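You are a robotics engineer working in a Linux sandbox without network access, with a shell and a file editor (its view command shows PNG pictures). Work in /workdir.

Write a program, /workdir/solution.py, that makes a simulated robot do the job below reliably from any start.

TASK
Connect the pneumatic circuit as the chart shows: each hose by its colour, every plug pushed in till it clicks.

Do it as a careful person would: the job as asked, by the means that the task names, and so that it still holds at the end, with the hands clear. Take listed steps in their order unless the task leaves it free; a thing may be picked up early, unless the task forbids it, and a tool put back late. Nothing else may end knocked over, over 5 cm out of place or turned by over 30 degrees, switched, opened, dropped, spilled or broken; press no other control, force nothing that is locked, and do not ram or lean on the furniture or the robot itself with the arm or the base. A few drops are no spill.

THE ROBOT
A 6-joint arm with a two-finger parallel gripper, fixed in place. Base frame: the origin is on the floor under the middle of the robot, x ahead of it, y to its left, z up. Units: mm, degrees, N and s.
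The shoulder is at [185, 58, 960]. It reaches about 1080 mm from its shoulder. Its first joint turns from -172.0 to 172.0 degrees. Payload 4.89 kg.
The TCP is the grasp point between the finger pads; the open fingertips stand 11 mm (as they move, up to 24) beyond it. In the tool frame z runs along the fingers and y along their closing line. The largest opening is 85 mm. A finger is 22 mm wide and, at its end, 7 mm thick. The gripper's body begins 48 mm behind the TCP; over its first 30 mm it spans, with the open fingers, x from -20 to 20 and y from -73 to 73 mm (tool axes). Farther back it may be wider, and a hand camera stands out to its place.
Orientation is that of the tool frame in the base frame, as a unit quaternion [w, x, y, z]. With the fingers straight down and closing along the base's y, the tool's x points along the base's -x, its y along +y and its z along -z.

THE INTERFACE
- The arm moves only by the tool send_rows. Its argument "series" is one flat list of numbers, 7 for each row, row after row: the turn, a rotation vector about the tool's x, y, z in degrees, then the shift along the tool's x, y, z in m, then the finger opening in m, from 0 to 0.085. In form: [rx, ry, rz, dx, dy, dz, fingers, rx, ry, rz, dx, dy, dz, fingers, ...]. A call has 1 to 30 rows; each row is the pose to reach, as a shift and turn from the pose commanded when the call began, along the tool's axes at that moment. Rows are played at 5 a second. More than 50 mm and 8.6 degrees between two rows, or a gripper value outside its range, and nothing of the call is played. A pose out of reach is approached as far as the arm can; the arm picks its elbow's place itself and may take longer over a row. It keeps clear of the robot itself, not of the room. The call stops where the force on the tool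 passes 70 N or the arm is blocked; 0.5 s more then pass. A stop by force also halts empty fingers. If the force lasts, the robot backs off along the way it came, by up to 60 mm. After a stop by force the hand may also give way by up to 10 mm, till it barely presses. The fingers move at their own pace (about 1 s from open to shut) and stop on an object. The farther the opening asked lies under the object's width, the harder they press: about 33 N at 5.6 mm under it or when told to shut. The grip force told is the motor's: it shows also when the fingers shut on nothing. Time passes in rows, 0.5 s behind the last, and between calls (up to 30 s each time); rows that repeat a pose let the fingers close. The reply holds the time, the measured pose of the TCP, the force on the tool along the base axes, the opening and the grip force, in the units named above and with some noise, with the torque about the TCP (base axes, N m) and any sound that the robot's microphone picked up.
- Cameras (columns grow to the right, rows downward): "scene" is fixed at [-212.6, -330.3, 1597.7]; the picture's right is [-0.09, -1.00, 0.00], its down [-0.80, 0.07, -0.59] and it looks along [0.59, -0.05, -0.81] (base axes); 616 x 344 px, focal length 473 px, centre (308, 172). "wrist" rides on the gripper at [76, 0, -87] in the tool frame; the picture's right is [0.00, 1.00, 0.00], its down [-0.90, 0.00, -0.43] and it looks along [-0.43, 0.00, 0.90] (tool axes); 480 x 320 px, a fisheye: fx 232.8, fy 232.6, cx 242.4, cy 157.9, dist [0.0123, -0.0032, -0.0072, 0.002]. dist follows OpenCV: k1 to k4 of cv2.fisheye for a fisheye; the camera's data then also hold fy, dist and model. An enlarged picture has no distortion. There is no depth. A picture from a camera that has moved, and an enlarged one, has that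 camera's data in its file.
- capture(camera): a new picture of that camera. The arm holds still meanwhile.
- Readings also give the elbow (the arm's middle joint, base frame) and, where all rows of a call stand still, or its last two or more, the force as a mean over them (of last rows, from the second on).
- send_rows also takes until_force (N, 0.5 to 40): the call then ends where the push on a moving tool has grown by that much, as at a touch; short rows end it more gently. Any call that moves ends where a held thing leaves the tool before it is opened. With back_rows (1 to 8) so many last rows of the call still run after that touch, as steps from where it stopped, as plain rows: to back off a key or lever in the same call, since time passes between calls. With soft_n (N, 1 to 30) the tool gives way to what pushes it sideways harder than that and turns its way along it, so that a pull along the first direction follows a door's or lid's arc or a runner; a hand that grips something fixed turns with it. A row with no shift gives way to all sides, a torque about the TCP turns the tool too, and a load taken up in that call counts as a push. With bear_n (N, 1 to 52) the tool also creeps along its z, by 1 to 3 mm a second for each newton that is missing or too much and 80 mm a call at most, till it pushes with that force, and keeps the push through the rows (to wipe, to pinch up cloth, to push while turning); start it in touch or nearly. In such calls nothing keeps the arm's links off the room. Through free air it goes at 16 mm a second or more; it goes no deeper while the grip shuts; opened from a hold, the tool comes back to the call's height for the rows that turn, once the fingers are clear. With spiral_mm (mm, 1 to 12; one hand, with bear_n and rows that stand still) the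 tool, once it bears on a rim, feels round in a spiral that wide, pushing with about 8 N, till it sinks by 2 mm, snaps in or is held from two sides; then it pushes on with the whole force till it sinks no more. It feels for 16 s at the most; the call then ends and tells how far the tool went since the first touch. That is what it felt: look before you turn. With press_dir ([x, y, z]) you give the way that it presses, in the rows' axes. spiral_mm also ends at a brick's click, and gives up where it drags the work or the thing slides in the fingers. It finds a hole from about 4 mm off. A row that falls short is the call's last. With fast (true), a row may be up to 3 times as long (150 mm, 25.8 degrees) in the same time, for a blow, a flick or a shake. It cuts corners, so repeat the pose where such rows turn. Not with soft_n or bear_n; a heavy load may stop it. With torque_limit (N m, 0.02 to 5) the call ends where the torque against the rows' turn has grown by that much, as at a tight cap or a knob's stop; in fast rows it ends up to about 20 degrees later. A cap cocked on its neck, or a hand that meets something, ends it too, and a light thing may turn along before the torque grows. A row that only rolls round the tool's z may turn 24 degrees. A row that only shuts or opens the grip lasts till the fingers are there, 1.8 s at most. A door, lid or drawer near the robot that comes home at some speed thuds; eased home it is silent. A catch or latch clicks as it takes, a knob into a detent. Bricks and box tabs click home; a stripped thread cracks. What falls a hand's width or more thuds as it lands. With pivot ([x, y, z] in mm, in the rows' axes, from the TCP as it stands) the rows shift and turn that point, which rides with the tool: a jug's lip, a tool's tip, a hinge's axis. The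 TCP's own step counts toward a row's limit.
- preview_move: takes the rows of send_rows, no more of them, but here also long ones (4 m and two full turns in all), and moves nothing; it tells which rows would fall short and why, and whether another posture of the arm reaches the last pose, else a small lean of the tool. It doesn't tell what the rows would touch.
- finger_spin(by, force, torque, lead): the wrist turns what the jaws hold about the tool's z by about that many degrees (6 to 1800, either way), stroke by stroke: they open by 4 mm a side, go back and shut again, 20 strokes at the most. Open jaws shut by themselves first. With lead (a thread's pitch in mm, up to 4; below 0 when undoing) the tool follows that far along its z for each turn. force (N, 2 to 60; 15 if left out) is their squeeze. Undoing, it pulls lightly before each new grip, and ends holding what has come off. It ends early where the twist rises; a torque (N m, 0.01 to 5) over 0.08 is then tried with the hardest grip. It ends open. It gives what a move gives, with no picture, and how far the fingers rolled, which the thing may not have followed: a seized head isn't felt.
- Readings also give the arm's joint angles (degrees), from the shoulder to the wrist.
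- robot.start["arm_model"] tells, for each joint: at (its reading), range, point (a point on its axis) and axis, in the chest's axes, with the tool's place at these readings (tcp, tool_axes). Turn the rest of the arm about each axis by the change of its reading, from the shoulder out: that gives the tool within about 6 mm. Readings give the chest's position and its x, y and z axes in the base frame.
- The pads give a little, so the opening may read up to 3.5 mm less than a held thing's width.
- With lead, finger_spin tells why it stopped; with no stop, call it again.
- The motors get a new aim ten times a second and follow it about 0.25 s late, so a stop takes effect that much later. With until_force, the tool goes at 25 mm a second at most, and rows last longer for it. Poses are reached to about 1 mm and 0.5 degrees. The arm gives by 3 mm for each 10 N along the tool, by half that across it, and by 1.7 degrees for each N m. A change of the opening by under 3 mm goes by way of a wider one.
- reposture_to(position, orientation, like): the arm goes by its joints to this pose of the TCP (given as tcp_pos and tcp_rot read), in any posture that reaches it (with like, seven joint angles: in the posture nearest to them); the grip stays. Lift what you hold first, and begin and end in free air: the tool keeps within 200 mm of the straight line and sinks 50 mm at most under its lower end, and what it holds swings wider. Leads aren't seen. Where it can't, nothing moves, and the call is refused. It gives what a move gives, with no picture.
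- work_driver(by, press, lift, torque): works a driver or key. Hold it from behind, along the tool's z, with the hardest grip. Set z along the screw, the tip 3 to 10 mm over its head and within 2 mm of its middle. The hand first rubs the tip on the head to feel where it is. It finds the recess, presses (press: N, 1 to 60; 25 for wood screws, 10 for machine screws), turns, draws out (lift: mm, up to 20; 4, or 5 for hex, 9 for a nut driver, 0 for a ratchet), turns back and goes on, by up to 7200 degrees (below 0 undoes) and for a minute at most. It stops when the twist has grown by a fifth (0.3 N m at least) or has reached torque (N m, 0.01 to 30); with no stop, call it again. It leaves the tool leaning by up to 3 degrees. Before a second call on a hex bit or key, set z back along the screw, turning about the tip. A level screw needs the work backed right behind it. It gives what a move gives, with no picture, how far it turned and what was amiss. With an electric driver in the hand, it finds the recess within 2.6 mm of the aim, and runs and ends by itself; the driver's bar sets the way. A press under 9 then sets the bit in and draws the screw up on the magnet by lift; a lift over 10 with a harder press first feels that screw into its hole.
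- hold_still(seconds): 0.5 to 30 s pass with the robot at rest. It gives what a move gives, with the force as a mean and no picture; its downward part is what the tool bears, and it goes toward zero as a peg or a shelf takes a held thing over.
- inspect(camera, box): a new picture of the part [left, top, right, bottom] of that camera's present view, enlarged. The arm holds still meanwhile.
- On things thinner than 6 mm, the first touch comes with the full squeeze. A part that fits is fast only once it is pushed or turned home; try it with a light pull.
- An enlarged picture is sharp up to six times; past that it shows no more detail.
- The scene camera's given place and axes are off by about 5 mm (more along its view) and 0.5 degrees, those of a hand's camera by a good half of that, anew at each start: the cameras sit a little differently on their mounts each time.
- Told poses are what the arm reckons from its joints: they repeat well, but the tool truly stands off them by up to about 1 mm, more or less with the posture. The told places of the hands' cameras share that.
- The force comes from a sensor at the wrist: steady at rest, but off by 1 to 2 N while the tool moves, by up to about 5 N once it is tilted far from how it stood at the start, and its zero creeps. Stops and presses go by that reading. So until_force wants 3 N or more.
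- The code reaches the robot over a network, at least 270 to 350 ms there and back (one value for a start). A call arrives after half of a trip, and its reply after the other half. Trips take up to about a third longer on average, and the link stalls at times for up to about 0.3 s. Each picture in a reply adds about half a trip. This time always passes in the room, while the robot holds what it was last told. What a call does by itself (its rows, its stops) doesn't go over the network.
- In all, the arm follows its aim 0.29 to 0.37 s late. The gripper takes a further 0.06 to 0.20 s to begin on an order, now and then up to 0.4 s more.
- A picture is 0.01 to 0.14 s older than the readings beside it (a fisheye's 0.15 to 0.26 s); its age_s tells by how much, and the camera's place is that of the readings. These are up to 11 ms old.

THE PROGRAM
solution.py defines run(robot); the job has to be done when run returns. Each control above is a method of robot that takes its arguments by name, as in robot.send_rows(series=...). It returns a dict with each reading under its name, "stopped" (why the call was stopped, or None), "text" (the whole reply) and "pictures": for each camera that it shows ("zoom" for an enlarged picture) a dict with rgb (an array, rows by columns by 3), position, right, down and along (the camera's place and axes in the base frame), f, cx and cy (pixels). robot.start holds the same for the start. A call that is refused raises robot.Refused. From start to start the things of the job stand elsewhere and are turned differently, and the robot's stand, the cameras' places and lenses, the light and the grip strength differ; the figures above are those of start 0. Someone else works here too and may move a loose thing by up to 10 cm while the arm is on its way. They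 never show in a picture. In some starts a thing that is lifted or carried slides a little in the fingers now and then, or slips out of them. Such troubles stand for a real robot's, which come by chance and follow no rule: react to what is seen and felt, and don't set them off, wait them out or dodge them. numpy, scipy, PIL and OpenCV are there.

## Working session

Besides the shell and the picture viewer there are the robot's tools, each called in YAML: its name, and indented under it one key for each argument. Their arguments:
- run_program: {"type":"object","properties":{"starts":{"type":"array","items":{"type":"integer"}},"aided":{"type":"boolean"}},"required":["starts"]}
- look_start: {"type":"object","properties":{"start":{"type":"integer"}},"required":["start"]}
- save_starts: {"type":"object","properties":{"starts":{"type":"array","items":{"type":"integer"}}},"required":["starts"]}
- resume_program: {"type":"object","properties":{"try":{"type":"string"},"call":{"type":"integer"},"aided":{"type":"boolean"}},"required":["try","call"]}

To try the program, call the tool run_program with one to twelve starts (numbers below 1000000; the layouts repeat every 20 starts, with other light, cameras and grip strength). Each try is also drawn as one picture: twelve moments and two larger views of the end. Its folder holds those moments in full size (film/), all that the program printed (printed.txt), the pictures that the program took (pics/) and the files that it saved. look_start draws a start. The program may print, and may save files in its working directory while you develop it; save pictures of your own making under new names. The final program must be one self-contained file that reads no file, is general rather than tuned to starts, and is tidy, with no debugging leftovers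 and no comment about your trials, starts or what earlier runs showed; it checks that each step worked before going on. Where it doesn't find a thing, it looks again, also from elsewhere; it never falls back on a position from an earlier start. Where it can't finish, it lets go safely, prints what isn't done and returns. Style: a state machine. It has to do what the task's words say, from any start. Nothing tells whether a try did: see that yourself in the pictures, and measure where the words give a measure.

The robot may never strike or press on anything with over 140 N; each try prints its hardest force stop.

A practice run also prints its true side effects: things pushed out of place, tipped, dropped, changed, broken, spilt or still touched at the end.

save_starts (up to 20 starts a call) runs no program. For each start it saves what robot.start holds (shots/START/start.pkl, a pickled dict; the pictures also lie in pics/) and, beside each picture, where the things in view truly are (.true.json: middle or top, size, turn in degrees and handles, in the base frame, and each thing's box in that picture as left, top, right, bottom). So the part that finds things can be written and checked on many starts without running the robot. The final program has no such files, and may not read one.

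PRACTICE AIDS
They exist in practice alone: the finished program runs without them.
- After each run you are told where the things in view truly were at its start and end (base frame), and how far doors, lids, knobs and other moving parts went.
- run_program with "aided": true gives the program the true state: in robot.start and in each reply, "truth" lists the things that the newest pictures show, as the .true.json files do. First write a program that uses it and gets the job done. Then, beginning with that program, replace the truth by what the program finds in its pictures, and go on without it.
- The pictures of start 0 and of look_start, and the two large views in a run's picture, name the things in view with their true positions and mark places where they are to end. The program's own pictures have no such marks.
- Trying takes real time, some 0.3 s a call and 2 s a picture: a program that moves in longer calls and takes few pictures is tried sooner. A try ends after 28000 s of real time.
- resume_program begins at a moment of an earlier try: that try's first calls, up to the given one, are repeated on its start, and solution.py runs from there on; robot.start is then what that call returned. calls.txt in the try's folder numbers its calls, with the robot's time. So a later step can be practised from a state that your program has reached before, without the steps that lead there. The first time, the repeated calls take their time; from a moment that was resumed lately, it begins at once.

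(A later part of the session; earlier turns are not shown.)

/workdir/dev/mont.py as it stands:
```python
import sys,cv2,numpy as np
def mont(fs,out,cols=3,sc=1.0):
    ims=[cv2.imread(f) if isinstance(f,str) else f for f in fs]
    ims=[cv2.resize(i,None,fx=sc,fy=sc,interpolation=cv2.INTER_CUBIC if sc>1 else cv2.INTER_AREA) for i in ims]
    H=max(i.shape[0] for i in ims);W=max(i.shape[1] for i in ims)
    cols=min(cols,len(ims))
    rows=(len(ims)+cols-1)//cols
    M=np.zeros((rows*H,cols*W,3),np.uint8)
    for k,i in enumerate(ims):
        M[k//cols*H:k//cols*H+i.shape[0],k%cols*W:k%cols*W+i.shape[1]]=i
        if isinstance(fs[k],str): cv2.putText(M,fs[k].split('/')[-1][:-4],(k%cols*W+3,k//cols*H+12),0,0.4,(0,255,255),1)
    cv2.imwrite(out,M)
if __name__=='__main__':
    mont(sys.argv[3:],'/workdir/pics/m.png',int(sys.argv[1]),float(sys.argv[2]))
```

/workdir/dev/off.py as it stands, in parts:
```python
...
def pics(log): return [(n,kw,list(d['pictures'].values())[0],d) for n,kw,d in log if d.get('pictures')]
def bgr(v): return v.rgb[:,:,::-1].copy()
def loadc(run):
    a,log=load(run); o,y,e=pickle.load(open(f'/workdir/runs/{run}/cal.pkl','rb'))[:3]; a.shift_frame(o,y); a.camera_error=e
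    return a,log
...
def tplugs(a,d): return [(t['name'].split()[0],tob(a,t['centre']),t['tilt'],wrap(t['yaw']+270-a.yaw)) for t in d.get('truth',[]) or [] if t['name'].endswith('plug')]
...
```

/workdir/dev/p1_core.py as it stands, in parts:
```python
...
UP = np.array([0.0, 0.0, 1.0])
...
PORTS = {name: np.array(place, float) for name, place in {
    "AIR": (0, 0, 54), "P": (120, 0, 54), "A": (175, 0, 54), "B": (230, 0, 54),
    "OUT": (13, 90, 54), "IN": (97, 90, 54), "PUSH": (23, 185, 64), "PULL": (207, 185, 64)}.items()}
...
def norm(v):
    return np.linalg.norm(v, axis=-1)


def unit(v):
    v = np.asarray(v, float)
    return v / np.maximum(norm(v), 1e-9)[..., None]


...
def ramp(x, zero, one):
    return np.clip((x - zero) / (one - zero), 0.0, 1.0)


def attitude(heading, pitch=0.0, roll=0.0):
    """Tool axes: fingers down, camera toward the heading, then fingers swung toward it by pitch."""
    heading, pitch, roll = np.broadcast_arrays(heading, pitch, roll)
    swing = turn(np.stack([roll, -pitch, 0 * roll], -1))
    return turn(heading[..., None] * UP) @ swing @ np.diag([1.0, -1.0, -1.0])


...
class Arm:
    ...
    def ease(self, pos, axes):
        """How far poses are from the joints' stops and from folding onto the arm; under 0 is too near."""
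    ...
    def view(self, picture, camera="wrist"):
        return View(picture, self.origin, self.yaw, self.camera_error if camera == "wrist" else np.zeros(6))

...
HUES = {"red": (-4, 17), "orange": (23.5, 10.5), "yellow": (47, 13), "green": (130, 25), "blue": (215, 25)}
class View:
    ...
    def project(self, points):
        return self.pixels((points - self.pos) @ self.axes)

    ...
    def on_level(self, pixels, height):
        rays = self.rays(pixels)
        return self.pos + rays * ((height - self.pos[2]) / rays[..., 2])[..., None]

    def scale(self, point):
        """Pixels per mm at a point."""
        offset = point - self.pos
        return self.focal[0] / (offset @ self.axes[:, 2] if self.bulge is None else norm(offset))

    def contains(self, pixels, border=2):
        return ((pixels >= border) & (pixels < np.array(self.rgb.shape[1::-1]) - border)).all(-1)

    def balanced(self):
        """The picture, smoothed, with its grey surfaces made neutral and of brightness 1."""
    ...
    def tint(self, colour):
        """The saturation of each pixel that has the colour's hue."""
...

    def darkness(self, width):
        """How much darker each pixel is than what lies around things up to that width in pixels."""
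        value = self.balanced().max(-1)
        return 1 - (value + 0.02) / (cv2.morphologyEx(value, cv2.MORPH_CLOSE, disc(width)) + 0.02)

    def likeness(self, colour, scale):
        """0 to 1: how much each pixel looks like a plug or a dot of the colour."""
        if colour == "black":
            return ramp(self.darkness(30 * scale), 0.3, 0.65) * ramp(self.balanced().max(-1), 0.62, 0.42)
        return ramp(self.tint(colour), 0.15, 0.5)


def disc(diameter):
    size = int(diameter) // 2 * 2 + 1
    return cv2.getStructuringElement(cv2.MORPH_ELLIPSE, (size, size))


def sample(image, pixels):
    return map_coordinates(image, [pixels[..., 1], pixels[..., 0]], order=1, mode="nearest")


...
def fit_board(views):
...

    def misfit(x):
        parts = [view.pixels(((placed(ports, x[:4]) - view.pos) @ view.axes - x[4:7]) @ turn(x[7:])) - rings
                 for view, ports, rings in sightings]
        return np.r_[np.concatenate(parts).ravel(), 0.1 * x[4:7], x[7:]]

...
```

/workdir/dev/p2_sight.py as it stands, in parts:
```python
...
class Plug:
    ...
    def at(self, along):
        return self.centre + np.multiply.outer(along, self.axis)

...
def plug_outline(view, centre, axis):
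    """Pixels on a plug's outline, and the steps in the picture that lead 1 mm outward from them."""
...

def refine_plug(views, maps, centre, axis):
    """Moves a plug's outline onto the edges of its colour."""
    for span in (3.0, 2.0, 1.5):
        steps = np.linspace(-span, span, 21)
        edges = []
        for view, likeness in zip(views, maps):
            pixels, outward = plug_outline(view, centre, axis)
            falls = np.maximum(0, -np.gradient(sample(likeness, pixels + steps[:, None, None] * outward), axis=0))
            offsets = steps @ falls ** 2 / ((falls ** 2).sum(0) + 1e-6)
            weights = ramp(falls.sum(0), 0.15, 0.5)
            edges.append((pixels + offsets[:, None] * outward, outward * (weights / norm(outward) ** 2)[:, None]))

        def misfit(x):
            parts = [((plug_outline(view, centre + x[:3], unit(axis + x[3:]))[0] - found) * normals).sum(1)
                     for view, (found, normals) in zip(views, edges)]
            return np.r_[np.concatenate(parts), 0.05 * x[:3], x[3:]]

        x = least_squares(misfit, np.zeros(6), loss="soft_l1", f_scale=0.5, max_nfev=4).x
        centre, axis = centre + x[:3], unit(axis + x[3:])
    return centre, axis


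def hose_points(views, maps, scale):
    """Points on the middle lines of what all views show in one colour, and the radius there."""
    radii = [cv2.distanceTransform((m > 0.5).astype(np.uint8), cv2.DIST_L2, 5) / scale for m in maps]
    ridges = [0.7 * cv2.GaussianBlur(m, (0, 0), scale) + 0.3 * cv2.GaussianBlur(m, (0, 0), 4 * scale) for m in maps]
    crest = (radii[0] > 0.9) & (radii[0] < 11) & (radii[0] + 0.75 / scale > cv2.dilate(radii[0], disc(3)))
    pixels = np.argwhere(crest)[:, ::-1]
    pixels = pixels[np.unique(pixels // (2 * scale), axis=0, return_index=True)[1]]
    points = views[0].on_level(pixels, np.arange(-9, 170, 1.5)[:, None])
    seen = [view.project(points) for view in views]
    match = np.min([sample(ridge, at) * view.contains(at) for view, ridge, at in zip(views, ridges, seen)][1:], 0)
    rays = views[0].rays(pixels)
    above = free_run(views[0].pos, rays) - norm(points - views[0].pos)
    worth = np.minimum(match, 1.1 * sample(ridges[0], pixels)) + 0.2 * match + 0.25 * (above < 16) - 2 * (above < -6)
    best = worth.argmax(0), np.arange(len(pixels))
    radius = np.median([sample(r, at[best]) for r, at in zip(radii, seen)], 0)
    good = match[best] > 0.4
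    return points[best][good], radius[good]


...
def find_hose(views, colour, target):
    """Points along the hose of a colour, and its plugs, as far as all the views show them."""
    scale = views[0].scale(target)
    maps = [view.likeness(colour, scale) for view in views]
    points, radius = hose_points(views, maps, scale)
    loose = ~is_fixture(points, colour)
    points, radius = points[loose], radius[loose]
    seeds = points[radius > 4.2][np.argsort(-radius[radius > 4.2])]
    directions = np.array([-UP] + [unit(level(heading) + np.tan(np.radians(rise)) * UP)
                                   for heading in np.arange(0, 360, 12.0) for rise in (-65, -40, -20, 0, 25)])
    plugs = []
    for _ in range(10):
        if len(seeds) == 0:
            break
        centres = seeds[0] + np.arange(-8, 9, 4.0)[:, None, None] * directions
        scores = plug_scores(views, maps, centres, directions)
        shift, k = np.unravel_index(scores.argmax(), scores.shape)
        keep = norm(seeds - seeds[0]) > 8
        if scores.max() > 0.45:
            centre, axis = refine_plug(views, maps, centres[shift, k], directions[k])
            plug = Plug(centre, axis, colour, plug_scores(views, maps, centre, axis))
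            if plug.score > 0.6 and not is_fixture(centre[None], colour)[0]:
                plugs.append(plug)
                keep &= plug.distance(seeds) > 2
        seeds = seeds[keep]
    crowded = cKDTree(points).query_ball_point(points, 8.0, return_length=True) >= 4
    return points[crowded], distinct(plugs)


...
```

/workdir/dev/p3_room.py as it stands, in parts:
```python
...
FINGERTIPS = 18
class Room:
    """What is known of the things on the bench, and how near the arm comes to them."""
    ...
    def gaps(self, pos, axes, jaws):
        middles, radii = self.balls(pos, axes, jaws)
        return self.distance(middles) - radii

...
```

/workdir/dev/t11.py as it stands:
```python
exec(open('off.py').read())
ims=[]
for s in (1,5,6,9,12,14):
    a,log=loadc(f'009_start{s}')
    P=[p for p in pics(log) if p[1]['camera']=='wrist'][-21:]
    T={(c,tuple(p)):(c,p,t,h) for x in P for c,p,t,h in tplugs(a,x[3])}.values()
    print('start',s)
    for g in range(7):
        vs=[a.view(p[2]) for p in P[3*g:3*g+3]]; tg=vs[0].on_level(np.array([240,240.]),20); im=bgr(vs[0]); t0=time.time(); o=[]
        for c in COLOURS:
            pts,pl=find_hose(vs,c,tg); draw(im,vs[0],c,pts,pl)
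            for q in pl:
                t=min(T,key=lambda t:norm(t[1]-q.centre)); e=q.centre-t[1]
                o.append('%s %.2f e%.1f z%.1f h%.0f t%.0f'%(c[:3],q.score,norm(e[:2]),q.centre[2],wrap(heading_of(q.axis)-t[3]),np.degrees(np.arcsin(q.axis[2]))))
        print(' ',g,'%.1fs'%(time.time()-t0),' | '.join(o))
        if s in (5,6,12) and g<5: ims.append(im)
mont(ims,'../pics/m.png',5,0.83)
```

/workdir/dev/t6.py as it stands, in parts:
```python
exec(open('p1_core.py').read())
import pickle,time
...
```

View /workdir/pics/m.png

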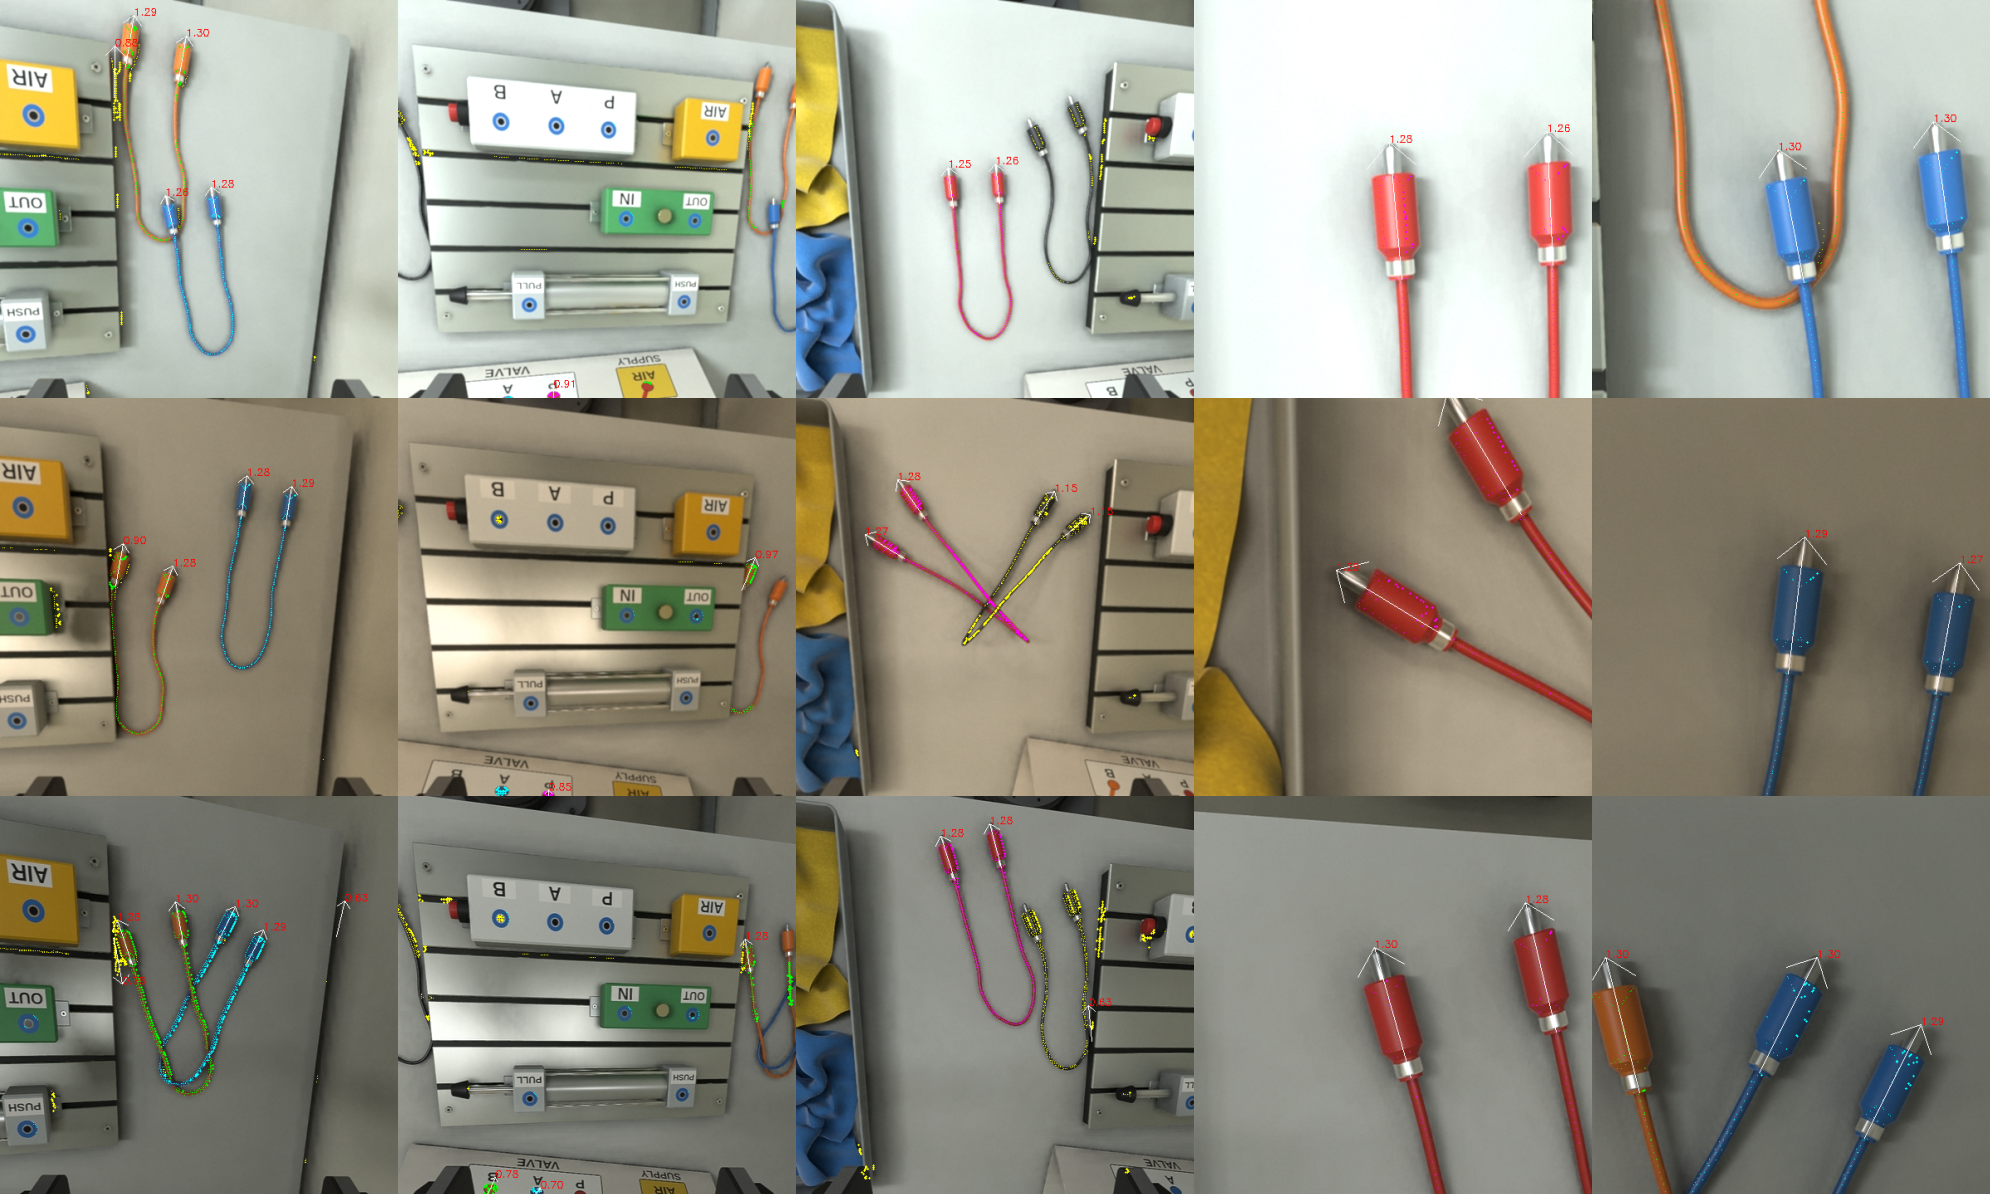

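```bash
cd /workdir/dev; cat > t12.py <<'E'
exec(open('off.py').read())
ims=[];ms=[]
for s in (1,5,6,9,12,14):
    a,log=loadc(f'009_start{s}')
    P=[p for p in pics(log) if p[1]['camera']=='wrist'][-21:]
    v=a.view(P[15][2]); tg=v.on_level(np.array([240,240.]),7); sc=v.scale(tg)
    ims.append(bgr(v)[90:390,90:390]); ms.append(cv2.cvtColor((v.likeness('black',sc)*255).astype(np.uint8),cv2.COLOR_GRAY2BGR)[90:390,90:390])
    print(s,(v.balanced().max(-1)[240,180:300:5]*100).astype(int))
    v=a.view(P[9][2])
    if s in(1,9): print(v.rgb[180:215:2,228].T, (v.likeness('red',sc)[180:215:2,228]*100).astype(int))
mont(ims+ms,'../pics/m.png',6,1)
E
python3 t12.py
```

```text
1 [97 93 93 91 90 88 87 83 76 71 36 26 29 36 41 38 33 29 23 20 19 30 60 65]
[[135 132 130 107  75  69  67  68  69  69  75  85  92  97  94  95  94  89]
 [142 139 137 113  81  75  73  73  74  75  82  91  97 103  99 101 100  94]
 [132 130 128 105  75  69  67  67  69  69  75  84  91  95  93  94  93  88]] [0 0 0 0 0 0 0 0 0 0 0 0 0 0 0 0 0 0]
5 [104 103 100  94  86  41  32  34  40  50  50  38  31  28  27  27  35  56  64  74  84  94 101 105]
6 [95 95 92 91 88 86 79 72 47 28 27 35 41 41 36 32 29 22 21 20 27 54 64 73]
9 [92 91 90 85 75 69 27 22 24 38 52 44 34 25 19 18 29 69 74 78 81 86 90 93]
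[[125 126 125 126 124 123 123 120 120 119 115 120 113 108 104 104  96  94]
 [131 133 132 132 129 128 128 126 125 123 120 124 118 112 108 107 100  96]
 [138 138 138 138 138 135 135 133 132 132 127 130 123 118 114 113 106 102]] [0 0 0 0 0 0 0 0 0 0 0 0 0 0 0 0 0 0]
12 [75 81 80 73 27 23 25 34 49 49 39 27 21 20 19 49 55 65 74 82 90 97 97 99]
14 [92 92 91 89 86 83 80 75 40 28 33 54 78 47 28 23 23 22 36 41 47 58 69 79]
```

View /workdir/pics/m.png

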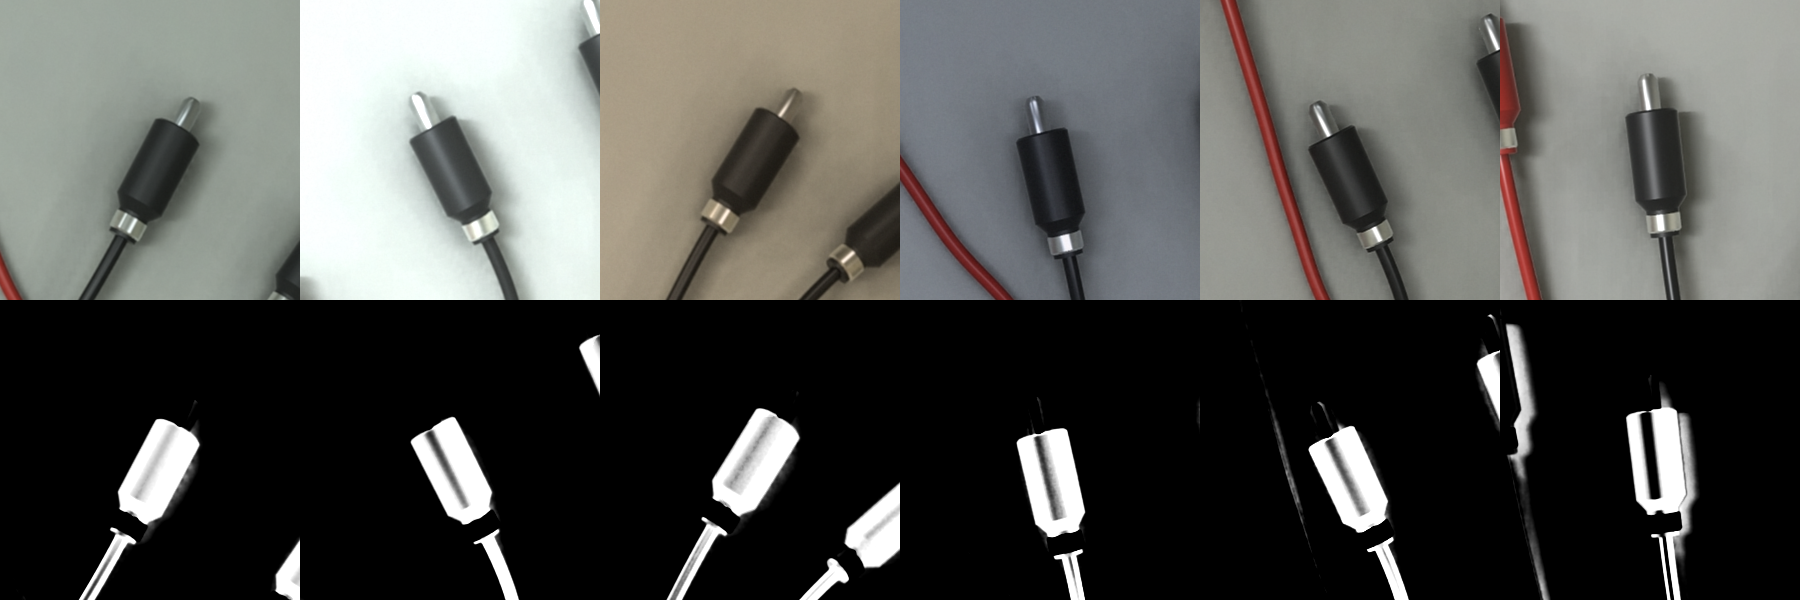

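```bash
cd /workdir/dev; python3 - <<'E'
s=open('p1_core.py').read()
a=s.index('    def darkness(self'); b=s.index('def disc(')
s=s[:a]+'''    def blackness(self, scale):
        """0 to 1: dark patches up to a plug's width and dark lines of a hose's, their highlights aside."""
        value = self.balanced().max(-1) + 0.02
        found = np.zeros_like(value)
        for highlight, width, grey, black in ((6, 30, 0.56, 0.38), (1.5, 9, 0.75, 0.52)):
            matt = cv2.morphologyEx(value, cv2.MORPH_OPEN, disc(highlight * scale))
            around = cv2.morphologyEx(matt, cv2.MORPH_CLOSE, np.ones_like(disc(width * scale)))
            found = np.maximum(found, ramp(matt / around, grey, black) * ramp(matt, grey + 0.05, black + 0.05))
        return found * ramp(np.max([self.tint(colour) for colour in HUES], 0), 0.45, 0.3)

    def likeness(self, colour, scale):
        """0 to 1: how much each pixel looks like a hose, a plug or a dot of the colour."""
        return self.blackness(scale) if colour == "black" else ramp(self.tint(colour), 0.15, 0.5)

    def colours(self, pixels):
        return np.stack([sample(plane, pixels) for plane in np.moveaxis(self.balanced(), -1, 0)], -1)


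'''+s[b:]
open('p1_core.py','w').write(s)
s=open('p2_sight.py').read()
a=s.index('def refine_plug'); b=s.index('        def misfit(x):')
s=s[:a]+'''def refine_plug(views, maps, centre, axis):
    """Moves a plug's outline onto the border of its colour, then onto the sharp edges near that."""
    for span, sharp in ((3.0, False), (2.2, True), (1.4, True)):
        steps = np.linspace(-span, span, 25)
        edges = []
        for view, likeness in zip(views, maps):
            pixels, outward = plug_outline(view, centre, axis)
            lines = pixels + steps[:, None, None] * outward
            if sharp:
                change = norm(np.gradient(np.sqrt(view.colours(lines)), axis=0))
            else:
                change = np.maximum(0, -np.gradient(sample(likeness, lines), axis=0))
            offsets = steps @ change ** 4 / ((change ** 4).sum(0) + 1e-12)
            weights = ramp(change.sum(0), 0.05, 0.3) * view.contains(pixels)
            edges.append((pixels + offsets[:, None] * outward, outward * (weights / norm(outward) ** 2)[:, None]))

'''+s[b:]
s=s.replace('f_scale=0.5, max_nfev=4','f_scale=0.3, max_nfev=5')
s=s.replace('''def hose_points''','''def ferrule_shine(views, plug):
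    """0 to 1: how clearly the metal ferrule stands out behind the plug's body."""
    shine = []
    for view in views:
        across = np.outer([-3, -1.5, 0, 1.5, 3], unit(np.cross(plug.axis, plug.centre - view.pos)))
        ferrule, body = view.colours(view.project(plug.at([-17.3, -11])[:, None] + across)).min(-1).mean(-1)
        shine.append(ramp(ferrule / (body + 0.02), 1.2, 1.9))
    return np.mean(shine)


def hose_points''')
s=s.replace('''            if plug.score > 0.6 and''','''            plug.score += 0.4 * ferrule_shine(views, plug) - 0.4
            if plug.score > 0.55 and''')
open('p2_sight.py','w').write(s)
s=open('t11.py').read()
s=s.replace("o.append(","(c=='black' or g>2) and q.centre[1]<240 and o.append(").replace("s in (5,6,12) and g<5","s in (5,14,12) and g in (0,1,2,5,6)")
open('t11.py','w').write(s)
E
python3 t11.py
```

```text
start 1
  0 1.4s 
  1 0.7s 
  2 0.8s bla 1.14 e1.4 z4.7 h-0 t-5 | bla 1.12 e1.6 z12.0 h3 t17
  3 0.4s red 1.29 e1.7 z6.4 h0 t1 | red 1.28 e1.8 z6.4 h-1 t-3
  4 0.4s blu 1.30 e1.4 z5.4 h-0 t-3 | blu 1.30 e1.5 z5.5 h-1 t-3
  5 0.5s bla 1.25 e2.1 z6.4 h1 t5 | bla 1.19 e0.8 z-1.0 h-2 t-11 | bla 0.64 e0.5 z11.7 h-7 t32
  6 0.4s ora 1.30 e1.8 z7.6 h1 t-1 | ora 1.30 e1.6 z7.8 h1 t4
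start 5
  0 0.7s 
  1 0.4s 
  2 0.6s bla 1.19 e2.3 z5.0 h1 t-0 | bla 1.11 e2.5 z5.2 h1 t1
  3 0.4s red 1.29 e1.8 z7.1 h0 t3 | red 1.25 e2.4 z6.8 h-0 t-4
  4 0.5s blu 1.30 e1.9 z5.8 h-1 t-4 | blu 1.30 e1.1 z6.1 h0 t-5
  5 0.7s bla 1.21 e2.5 z6.9 h1 t0 | bla 1.20 e2.1 z6.4 h1 t-5 | red 0.79 e1.7 z6.0 h1 t-4
  6 0.6s ora 1.30 e1.4 z6.8 h1 t-2 | ora 1.29 e2.0 z6.9 h1 t-0
start 6
  0 0.8s 
  1 0.7s 
  2 0.8s bla 1.20 e2.2 z2.1 h1 t4 | bla 1.19 e1.4 z4.6 h-146 t-11 | bla 0.98 e0.6 z13.4 h3 t24
  3 0.6s red 1.29 e1.1 z4.6 h179 t-4 | red 1.28 e1.9 z4.3 h-173 t-1
  4 0.5s blu 1.29 e1.1 z4.6 h-0 t-3 | blu 1.28 e0.9 z6.3 h3 t11
  5 0.7s bla 1.28 e1.0 z6.2 h-146 t-5 | bla 1.21 e1.1 z4.9 h0 t-0
  6 0.6s ora 1.30 e1.4 z5.4 h-0 t-1 | ora 1.25 e1.5 z5.7 h0 t0
start 9
  0 0.8s 
  1 0.5s 
  2 0.7s bla 1.22 e2.9 z4.7 h-3 t-5 | bla 1.22 e2.2 z4.6 h-1 t-5
  3 0.5s red 1.30 e2.7 z6.7 h-1 t-0 | red 1.30 e2.0 z6.6 h-1 t-1
  4 0.4s blu 1.30 e2.3 z8.0 h1 t6 | blu 1.30 e2.1 z8.1 h-0 t5
  5 0.5s bla 1.27 e2.4 z7.8 h-0 t6 | bla 1.24 e2.1 z7.0 h0 t-3
  6 0.4s ora 1.30 e2.3 z5.2 h-0 t-2 | ora 1.30 e1.8 z6.2 h1 t7
start 12
  0 1.0s 
  1 0.5s 
  2 0.7s bla 1.23 e1.8 z6.3 h1 t7 | bla 1.22 e1.5 z6.5 h2 t9
  3 0.4s red 1.30 e1.8 z6.2 h-0 t1 | red 1.27 e1.6 z6.2 h-1 t-5
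  4 0.6s ora 1.30 e2.0 z5.8 h1 t-5 | blu 1.30 e2.1 z4.9 h0 t-3 | blu 1.30 e1.6 z4.7 h0 t-2
  5 0.5s bla 1.27 e1.4 z6.4 h0 t-0 | bla 0.98 e2.0 z6.4 h0 t-5 | red 0.56 e3.5 z9.9 h164 t-29
  6 0.7s ora 1.30 e1.6 z5.9 h0 t4 | ora 1.10 e1.5 z5.2 h0 t-2 | ora 0.65 e4.8 z-5.4 h-5 t-14
start 14
  0 0.7s 
  1 0.5s bla 0.76 e7.5 z7.4 h-10 t-18
  2 0.9s bla 0.94 e3.4 z14.7 h179 t19 | bla 0.62 e3.8 z1.2 h178 t6 | bla 0.56 e1.1 z-2.1 h-176 t29
  3 0.5s red 1.30 e1.8 z8.3 h-1 t5 | red 1.26 e1.9 z7.2 h-1 t-6
  4 0.4s blu 1.30 e1.8 z7.0 h0 t-3 | blu 1.28 e2.4 z9.1 h0 t7
  5 0.6s bla 0.85 e2.7 z9.1 h179 t7 | bla 0.73 e2.2 z13.4 h-177 t14 | red 1.29 e1.4 z8.6 h-0 t2
  6 0.4s ora 1.30 e2.4 z7.6 h0 t-4 | ora 1.30 e1.9 z7.2 h-1 t-5
```

View /workdir/pics/m.png

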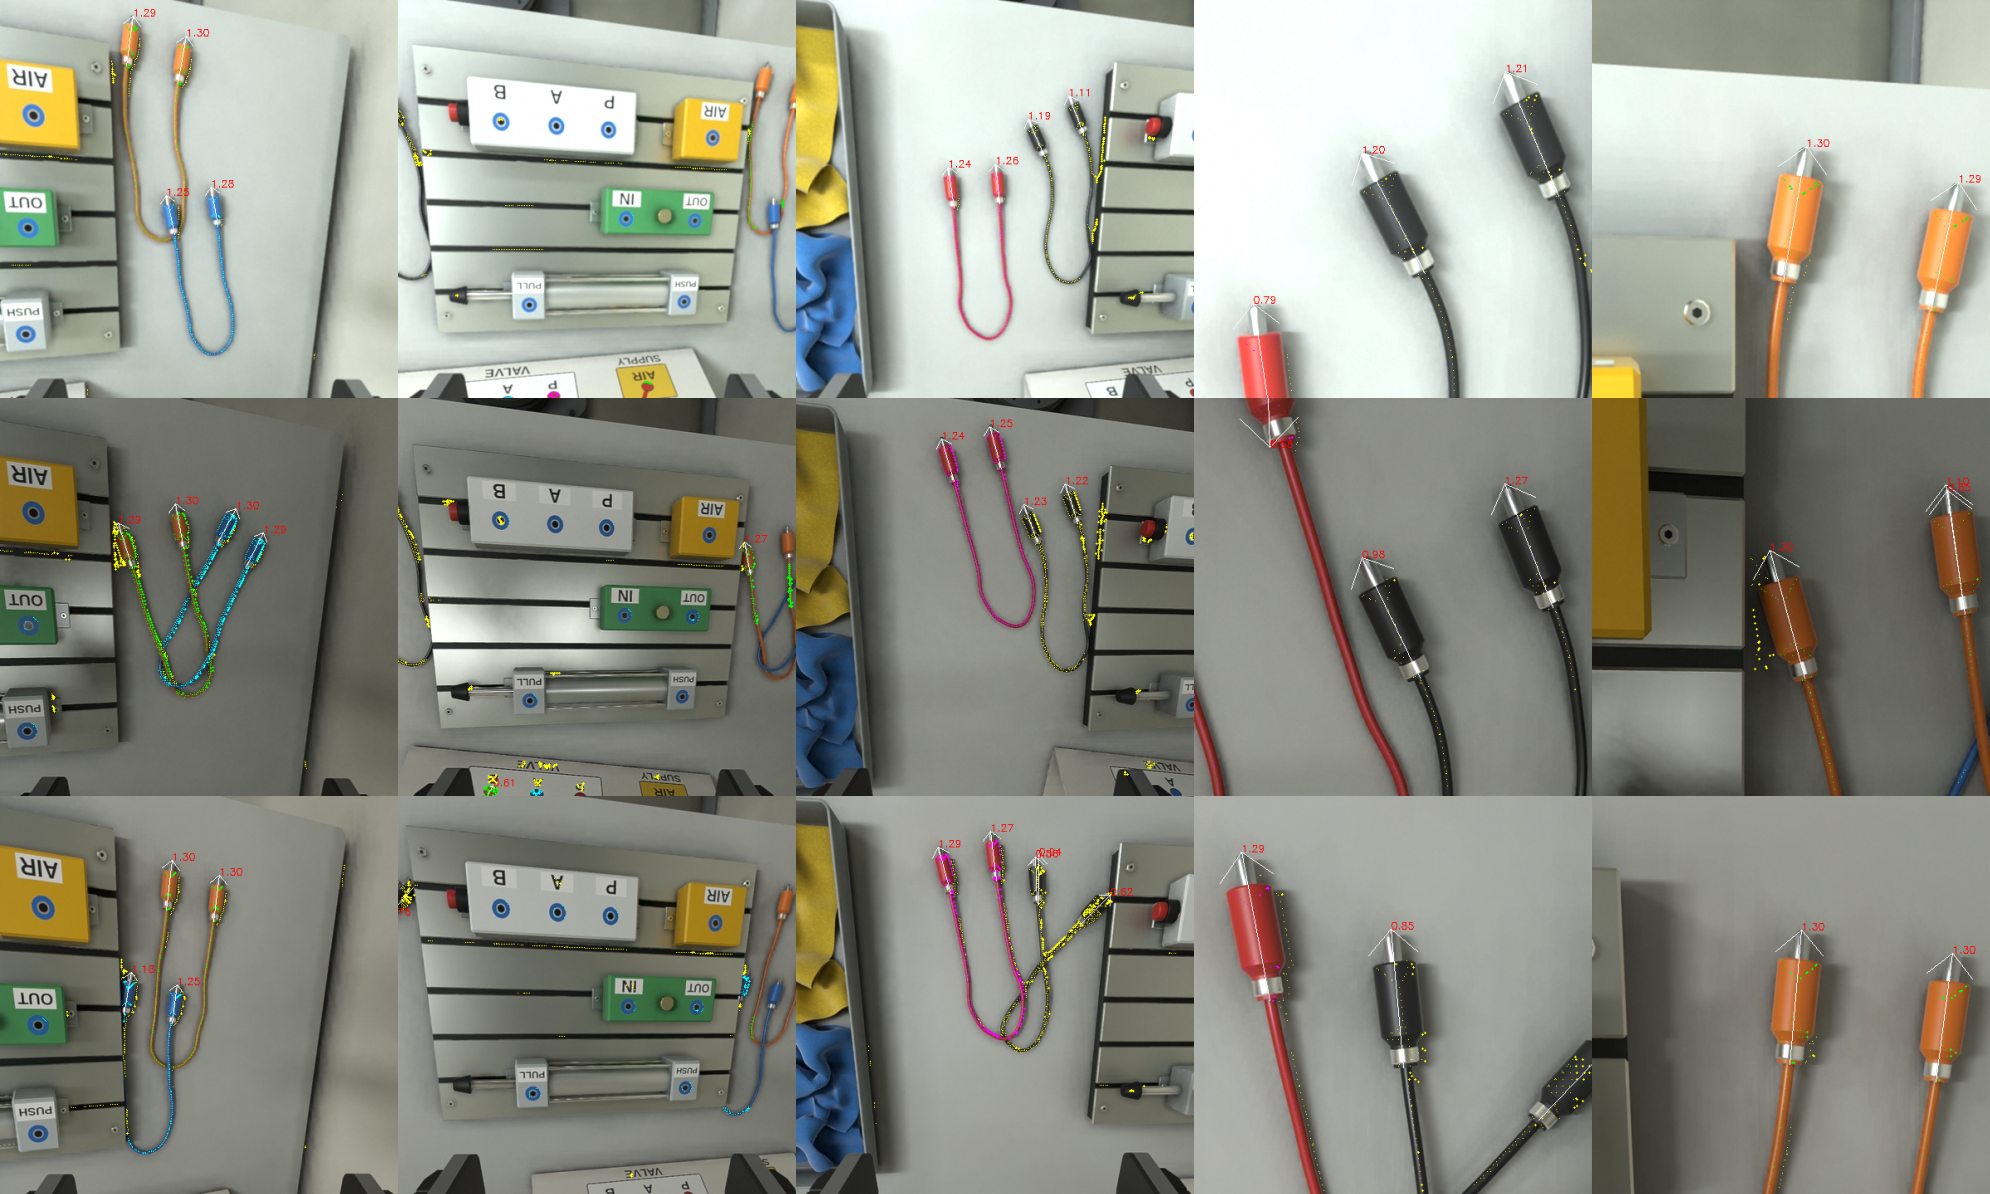

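```bash
cd /workdir/dev; cat > t13.py <<'E'
exec(open('off.py').read())
ims=[];acc=[]
for s in (1,5,6,9,12,14):
    a,log=loadc(f'009_start{s}')
    P=[p for p in pics(log) if p[1]['camera']=='wrist'][-21:]
    T={(c,tuple(p)):(c,p,t,h) for x in P for c,p,t,h in tplugs(a,x[3])}.values()
    for g,c in ((3,'red'),(6,'orange')):
        vs=[a.view(p[2]) for p in P[3*g:3*g+3]]; tg=vs[0].on_level(np.array([240,240.]),7)
        q=min(find_hose(vs,c,tg)[1],key=lambda q:norm(q.centre-tg)); t=min(T,key=lambda t:norm(t[1]-q.centre))
        ax=unit(q.axis*[1,1,0]); print(s,c,(q.centre-t[1])@np.array([ax,np.cross(UP,ax),UP]).T)
        for v in vs:
            side=unit(np.cross(ax,q.centre-v.pos)); S,Tt=np.meshgrid(np.arange(30,-30,-.1),np.arange(-12,12,.1),indexing='ij')
            im=v.colours(v.project(q.centre+S[...,None]*ax+Tt[...,None]*side)); 
            if c=='red': acc.append(im)
            if s in (1,9) and c=='red': ims.append(im)
ims.append(np.mean(acc,0)); out=[]
for im in ims:
    im=np.clip(im[:,:,::-1]*170,0,255).astype(np.uint8).copy()
    for s_ in (21,11,-11,-14,-15,-19.6,-21): im[int(300-s_*10),::4]=(0,255,0)
    for t_ in (-7,7,-2,2): im[::4,int(120+t_*10)]=(0,255,0)
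    out.append(im)
mont(out,'../pics/m.png',7,1)
E
python3 t13.py
```

```text
1 red [ 0.77 -1.43 -1.31]
1 orange [ 1.41 -1.04 -0.05]
5 red [ 0.38  1.54 -0.16]
5 orange [-0.61  1.26 -1.04]
6 red [ 0.07 -0.96 -1.61]
6 orange [ 1.39  0.49 -0.5 ]
9 red [-1.55 -1.2  -0.18]
9 orange [ 0.42 -2.25 -1.5 ]
12 red [-1.76  0.47 -0.27]
12 orange [-1.43  0.69 -0.51]
14 red [-0.28  1.8  -0.54]
14 orange [-0.87  2.23 -0.54]
```

View /workdir/pics/m.png

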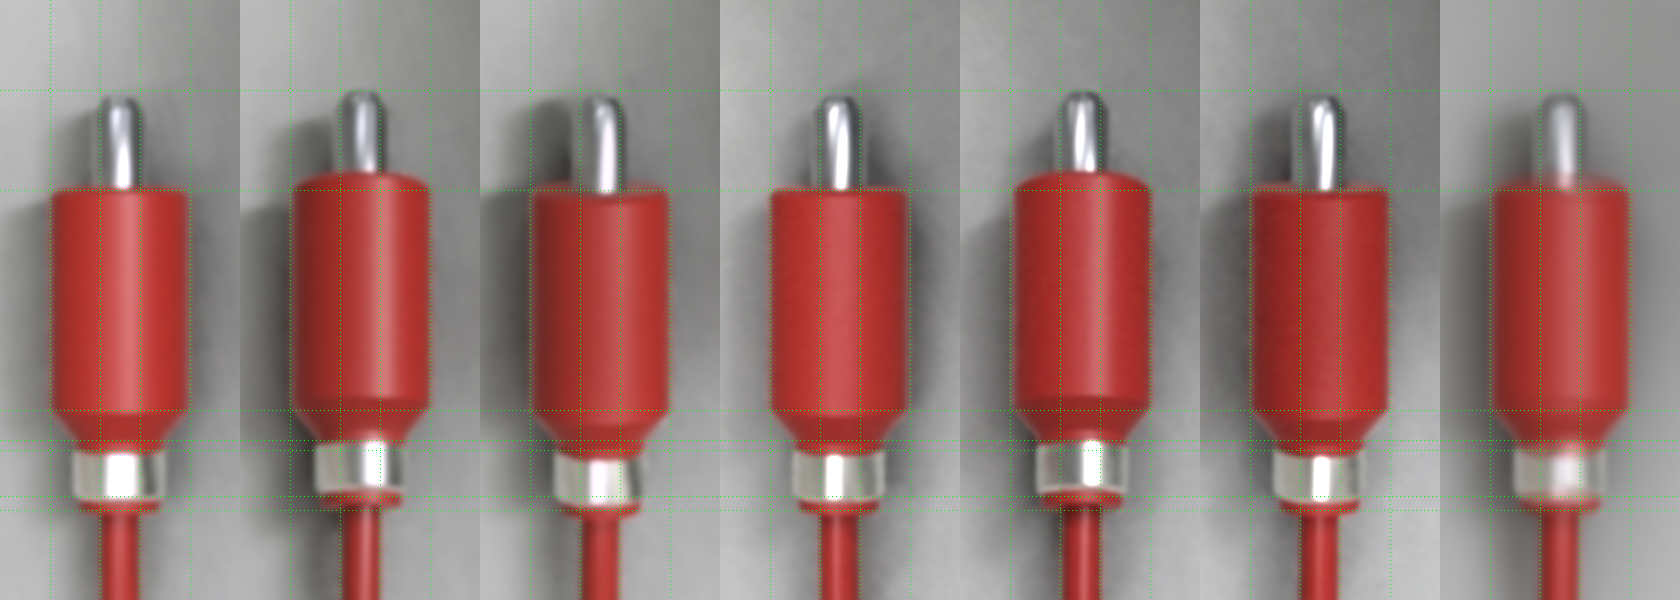

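```bash
cd /workdir/dev; cat > t14.py <<'E'
exec(open('off.py').read())
a,log=loadc('009_start6'); room=Room(a)
H=np.arange(-180,180,15.)
for sh,ch in (((103,-470,220),(190,260,0,-12)),((250,-470,220),(0,240,0,12)),((150,-580,220),(100,235,0,0))):
    a.shoulder=np.array(sh,float); room.chart=np.array(ch,float); print(sh,ch,' headings -180..165')
    for port in PORTS:
        o=''
        for seated in ({}, {p:1 for p in PORTS if p!=port}):
          room.seated=seated
          for al in (52,45,35):
            at=np.array([np.cos(np.radians(al)),0,np.sin(np.radians(al))]); nt=np.array([-at[2],0,at[0]])
            c=np.array([-11,0,24])+(22*at[0]-8.3)*at-6.5*nt
            A=attitude(H,al-90.); pos=PORTS[port]+11*UP-A@c
            g=room.gaps(pos,A,24.)[:,FINGERTIPS:].min(1); e=a.ease(pos,A)
            o+=' '+''.join('e' if y<0 else '.' if x<4 else '#' for x,y in zip(g,e))
        print('%5s'%port,o)
room.seated={}
print('pick')
for p in [(-280,0,7),(-200,0,7),(-120,0,7),(-120,150,7),(250,85,27),(360,0,7),(360,150,7),(450,50,7),(540,50,7)]:
    o=''
    for al in (52,45,35,25):
        at=np.array([np.cos(np.radians(al)),0,np.sin(np.radians(al))]); nt=np.array([-at[2],0,at[0]])
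        c=np.array([-11,0,24])+(22*at[0]-8.3)*at-6.5*nt
        A=attitude(H,al*1.); pos=p-A@c
        g=room.gaps(pos,A,24.)[:,FINGERTIPS:].min(1); e=a.ease(pos,A)
        o+=' '+''.join('e' if y<0 else '.' if x<4 else '#' for x,y in zip(g,e))
    print('%16s'%(p,),o)
E
python3 t14.py
```

```text
(103, -470, 220) (190, 260, 0, -12)  headings -180..165
  AIR  #################ee##### #################ee##### ###########......eee#### ###############.#ee##### ############.##.#ee##### ###########......eee####
    P  ################ee###### ################ee###### ..###ee####...##eee..... ################ee###.## .#########.###.#ee###..# ..###ee##.......eee.....
    A  ################ee###### ################ee###..# ..###e#########eee...... ################ee###### ##.#######.###.#ee###..# ....#e###...#..eee......
    B  ################e####### ###############ee####### ..#############eee..#... ################e####### ##.############ee#####.# ....###########eee..#...
  OUT  #######...####...ee##### #######....##....ee##### #####......##....ee##### #######...####...ee##### #######....##....ee##### #####......##....ee#####
   IN  ###...###########e#....# ##....###########ee..... ##.........###..eee..... ###...#########.#e#....# ##....###..###..#ee..... ##.........###..eee.....
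 PUSH  #################ee##### ################.ee##### ########..#..##..eee#### #################ee##### ################.ee##### ########..#..##..eee####
 PULL  ###############.ee...### ##############..ee...### ..#.##########..eee...## ###############.ee...### ###.##########..ee...### ....##########..eee...##
(250, -470, 220) (0, 240, 0, 12)  headings -180..165
  AIR  ###################e#### ##################ee#### ###########.......eee### ###############.###e#### ############.##.##ee#### ###########.......eee###
    P  ##################e##### #################eee#### ..#########...###eee.... ##################e##.## .#########.###.##eee#..# ..#######.......#eee....
    A  #################ee##### #################ee##..# ..####ee#########ee..... #################ee##### ##.#######.###.##ee##..# ....##ee#...#...#ee.....
    B  #################e###### ################eee##### ..####e#########eee.#... #################e###### ##.#############eee###.# ....##e#########eee.#...
  OUT  #######...####....ee#### #######....##.....ee#### #####......##.....ee.### #######...####....ee#### #######....##.....ee#### #####......##.....ee.###
   IN  ###...############e....# ##....############ee.... ##.........###...eee.... ###...#########.##e....# ##....###..###..##ee.... ##.........###...eee....
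 PUSH  ################..ee...# ################..ee...# ########..#..##..eeeee.# ################..ee...# ################..ee...# ########..#..##..eeeee.#
 PULL  #################ee..### #################ee...## ..#.#############ee...## #################ee..### ###.#############ee...## ....#############ee...##
(150, -580, 220) (100, 235, 0, 0)  headings -180..165
  AIR  ##################e##### ##################ee#### ###########......eee#### ###############.##e##### ############.##.##ee#### ###########......eee####
    P  #################ee##### #################ee##### ..#########...###ee..... #################ee##.## .#########.###.##ee##..# ..#######.......#ee.....
    A  #################e###### ################ee###..# ..##############eee..... #################e###### ##.#######.###.#ee###..# ....#####...#...eee.....
    B  ################ee###### ################ee###### ..##############ee..#... ################ee###### ##.#############ee####.# ....############ee..#...
  OUT  #######...####....e##### #######....##.....e##### #####......##....eeee### #######...####....e##### #######....##.....e##### #####......##....eeee###
   IN  ###...###########ee....# ##....###########ee..... ##.........###...eee.... ###...#########.#ee....# ##....###..###..#ee..... ##.........###...eee....
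 PUSH  ###############.eeeeee## ##############.eeeeeeee# ########..#..#.eeeeeeee# ###############.eeeeee## ##############.eeeeeeee# ########..#..#.eeeeeeee#
 PULL  ###############eeeeee.## ##############.eeeeeee.# ..#.##########eeeeeeee.# ###############eeeeee.## ###.##########.eeeeeee.# ....##########eeeeeeee.#
pick
    (-280, 0, 7)  ######eeeeee......##e### #######eeee.......##e### #######...........##e### #######...........##e###
    (-200, 0, 7)  ########e........##e#### ########.........##e#### #########.......###e#### ##########.....####e####
    (-120, 0, 7)  ....######.....####e#... ...#######.....####e###. ###################e#### ###################e####
  (-120, 150, 7)  ....eeeeeeee...####e.... ....eeeeeee....####e##.. #####eeeee#########e#### ###################e####
   (250, 85, 27)  #####......#.....e....## ######.##.#####..e##..## #################e###### #################e######
     (360, 0, 7)  ##########......e####### ##########......e####### ################e####### ################e#######
   (360, 150, 7)  ##eeeeeee.......e####### ##eeeeee.......#e####### ####eee...##...#e####### ################e#######
    (450, 50, 7)  ...eeee########ee#####.. ..##############e######. ################e####### ################e#######
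    (540, 50, 7)  .eeeeeee#######e##...... ..eeeee########e##...... .......########e##...... .......########e##......
```

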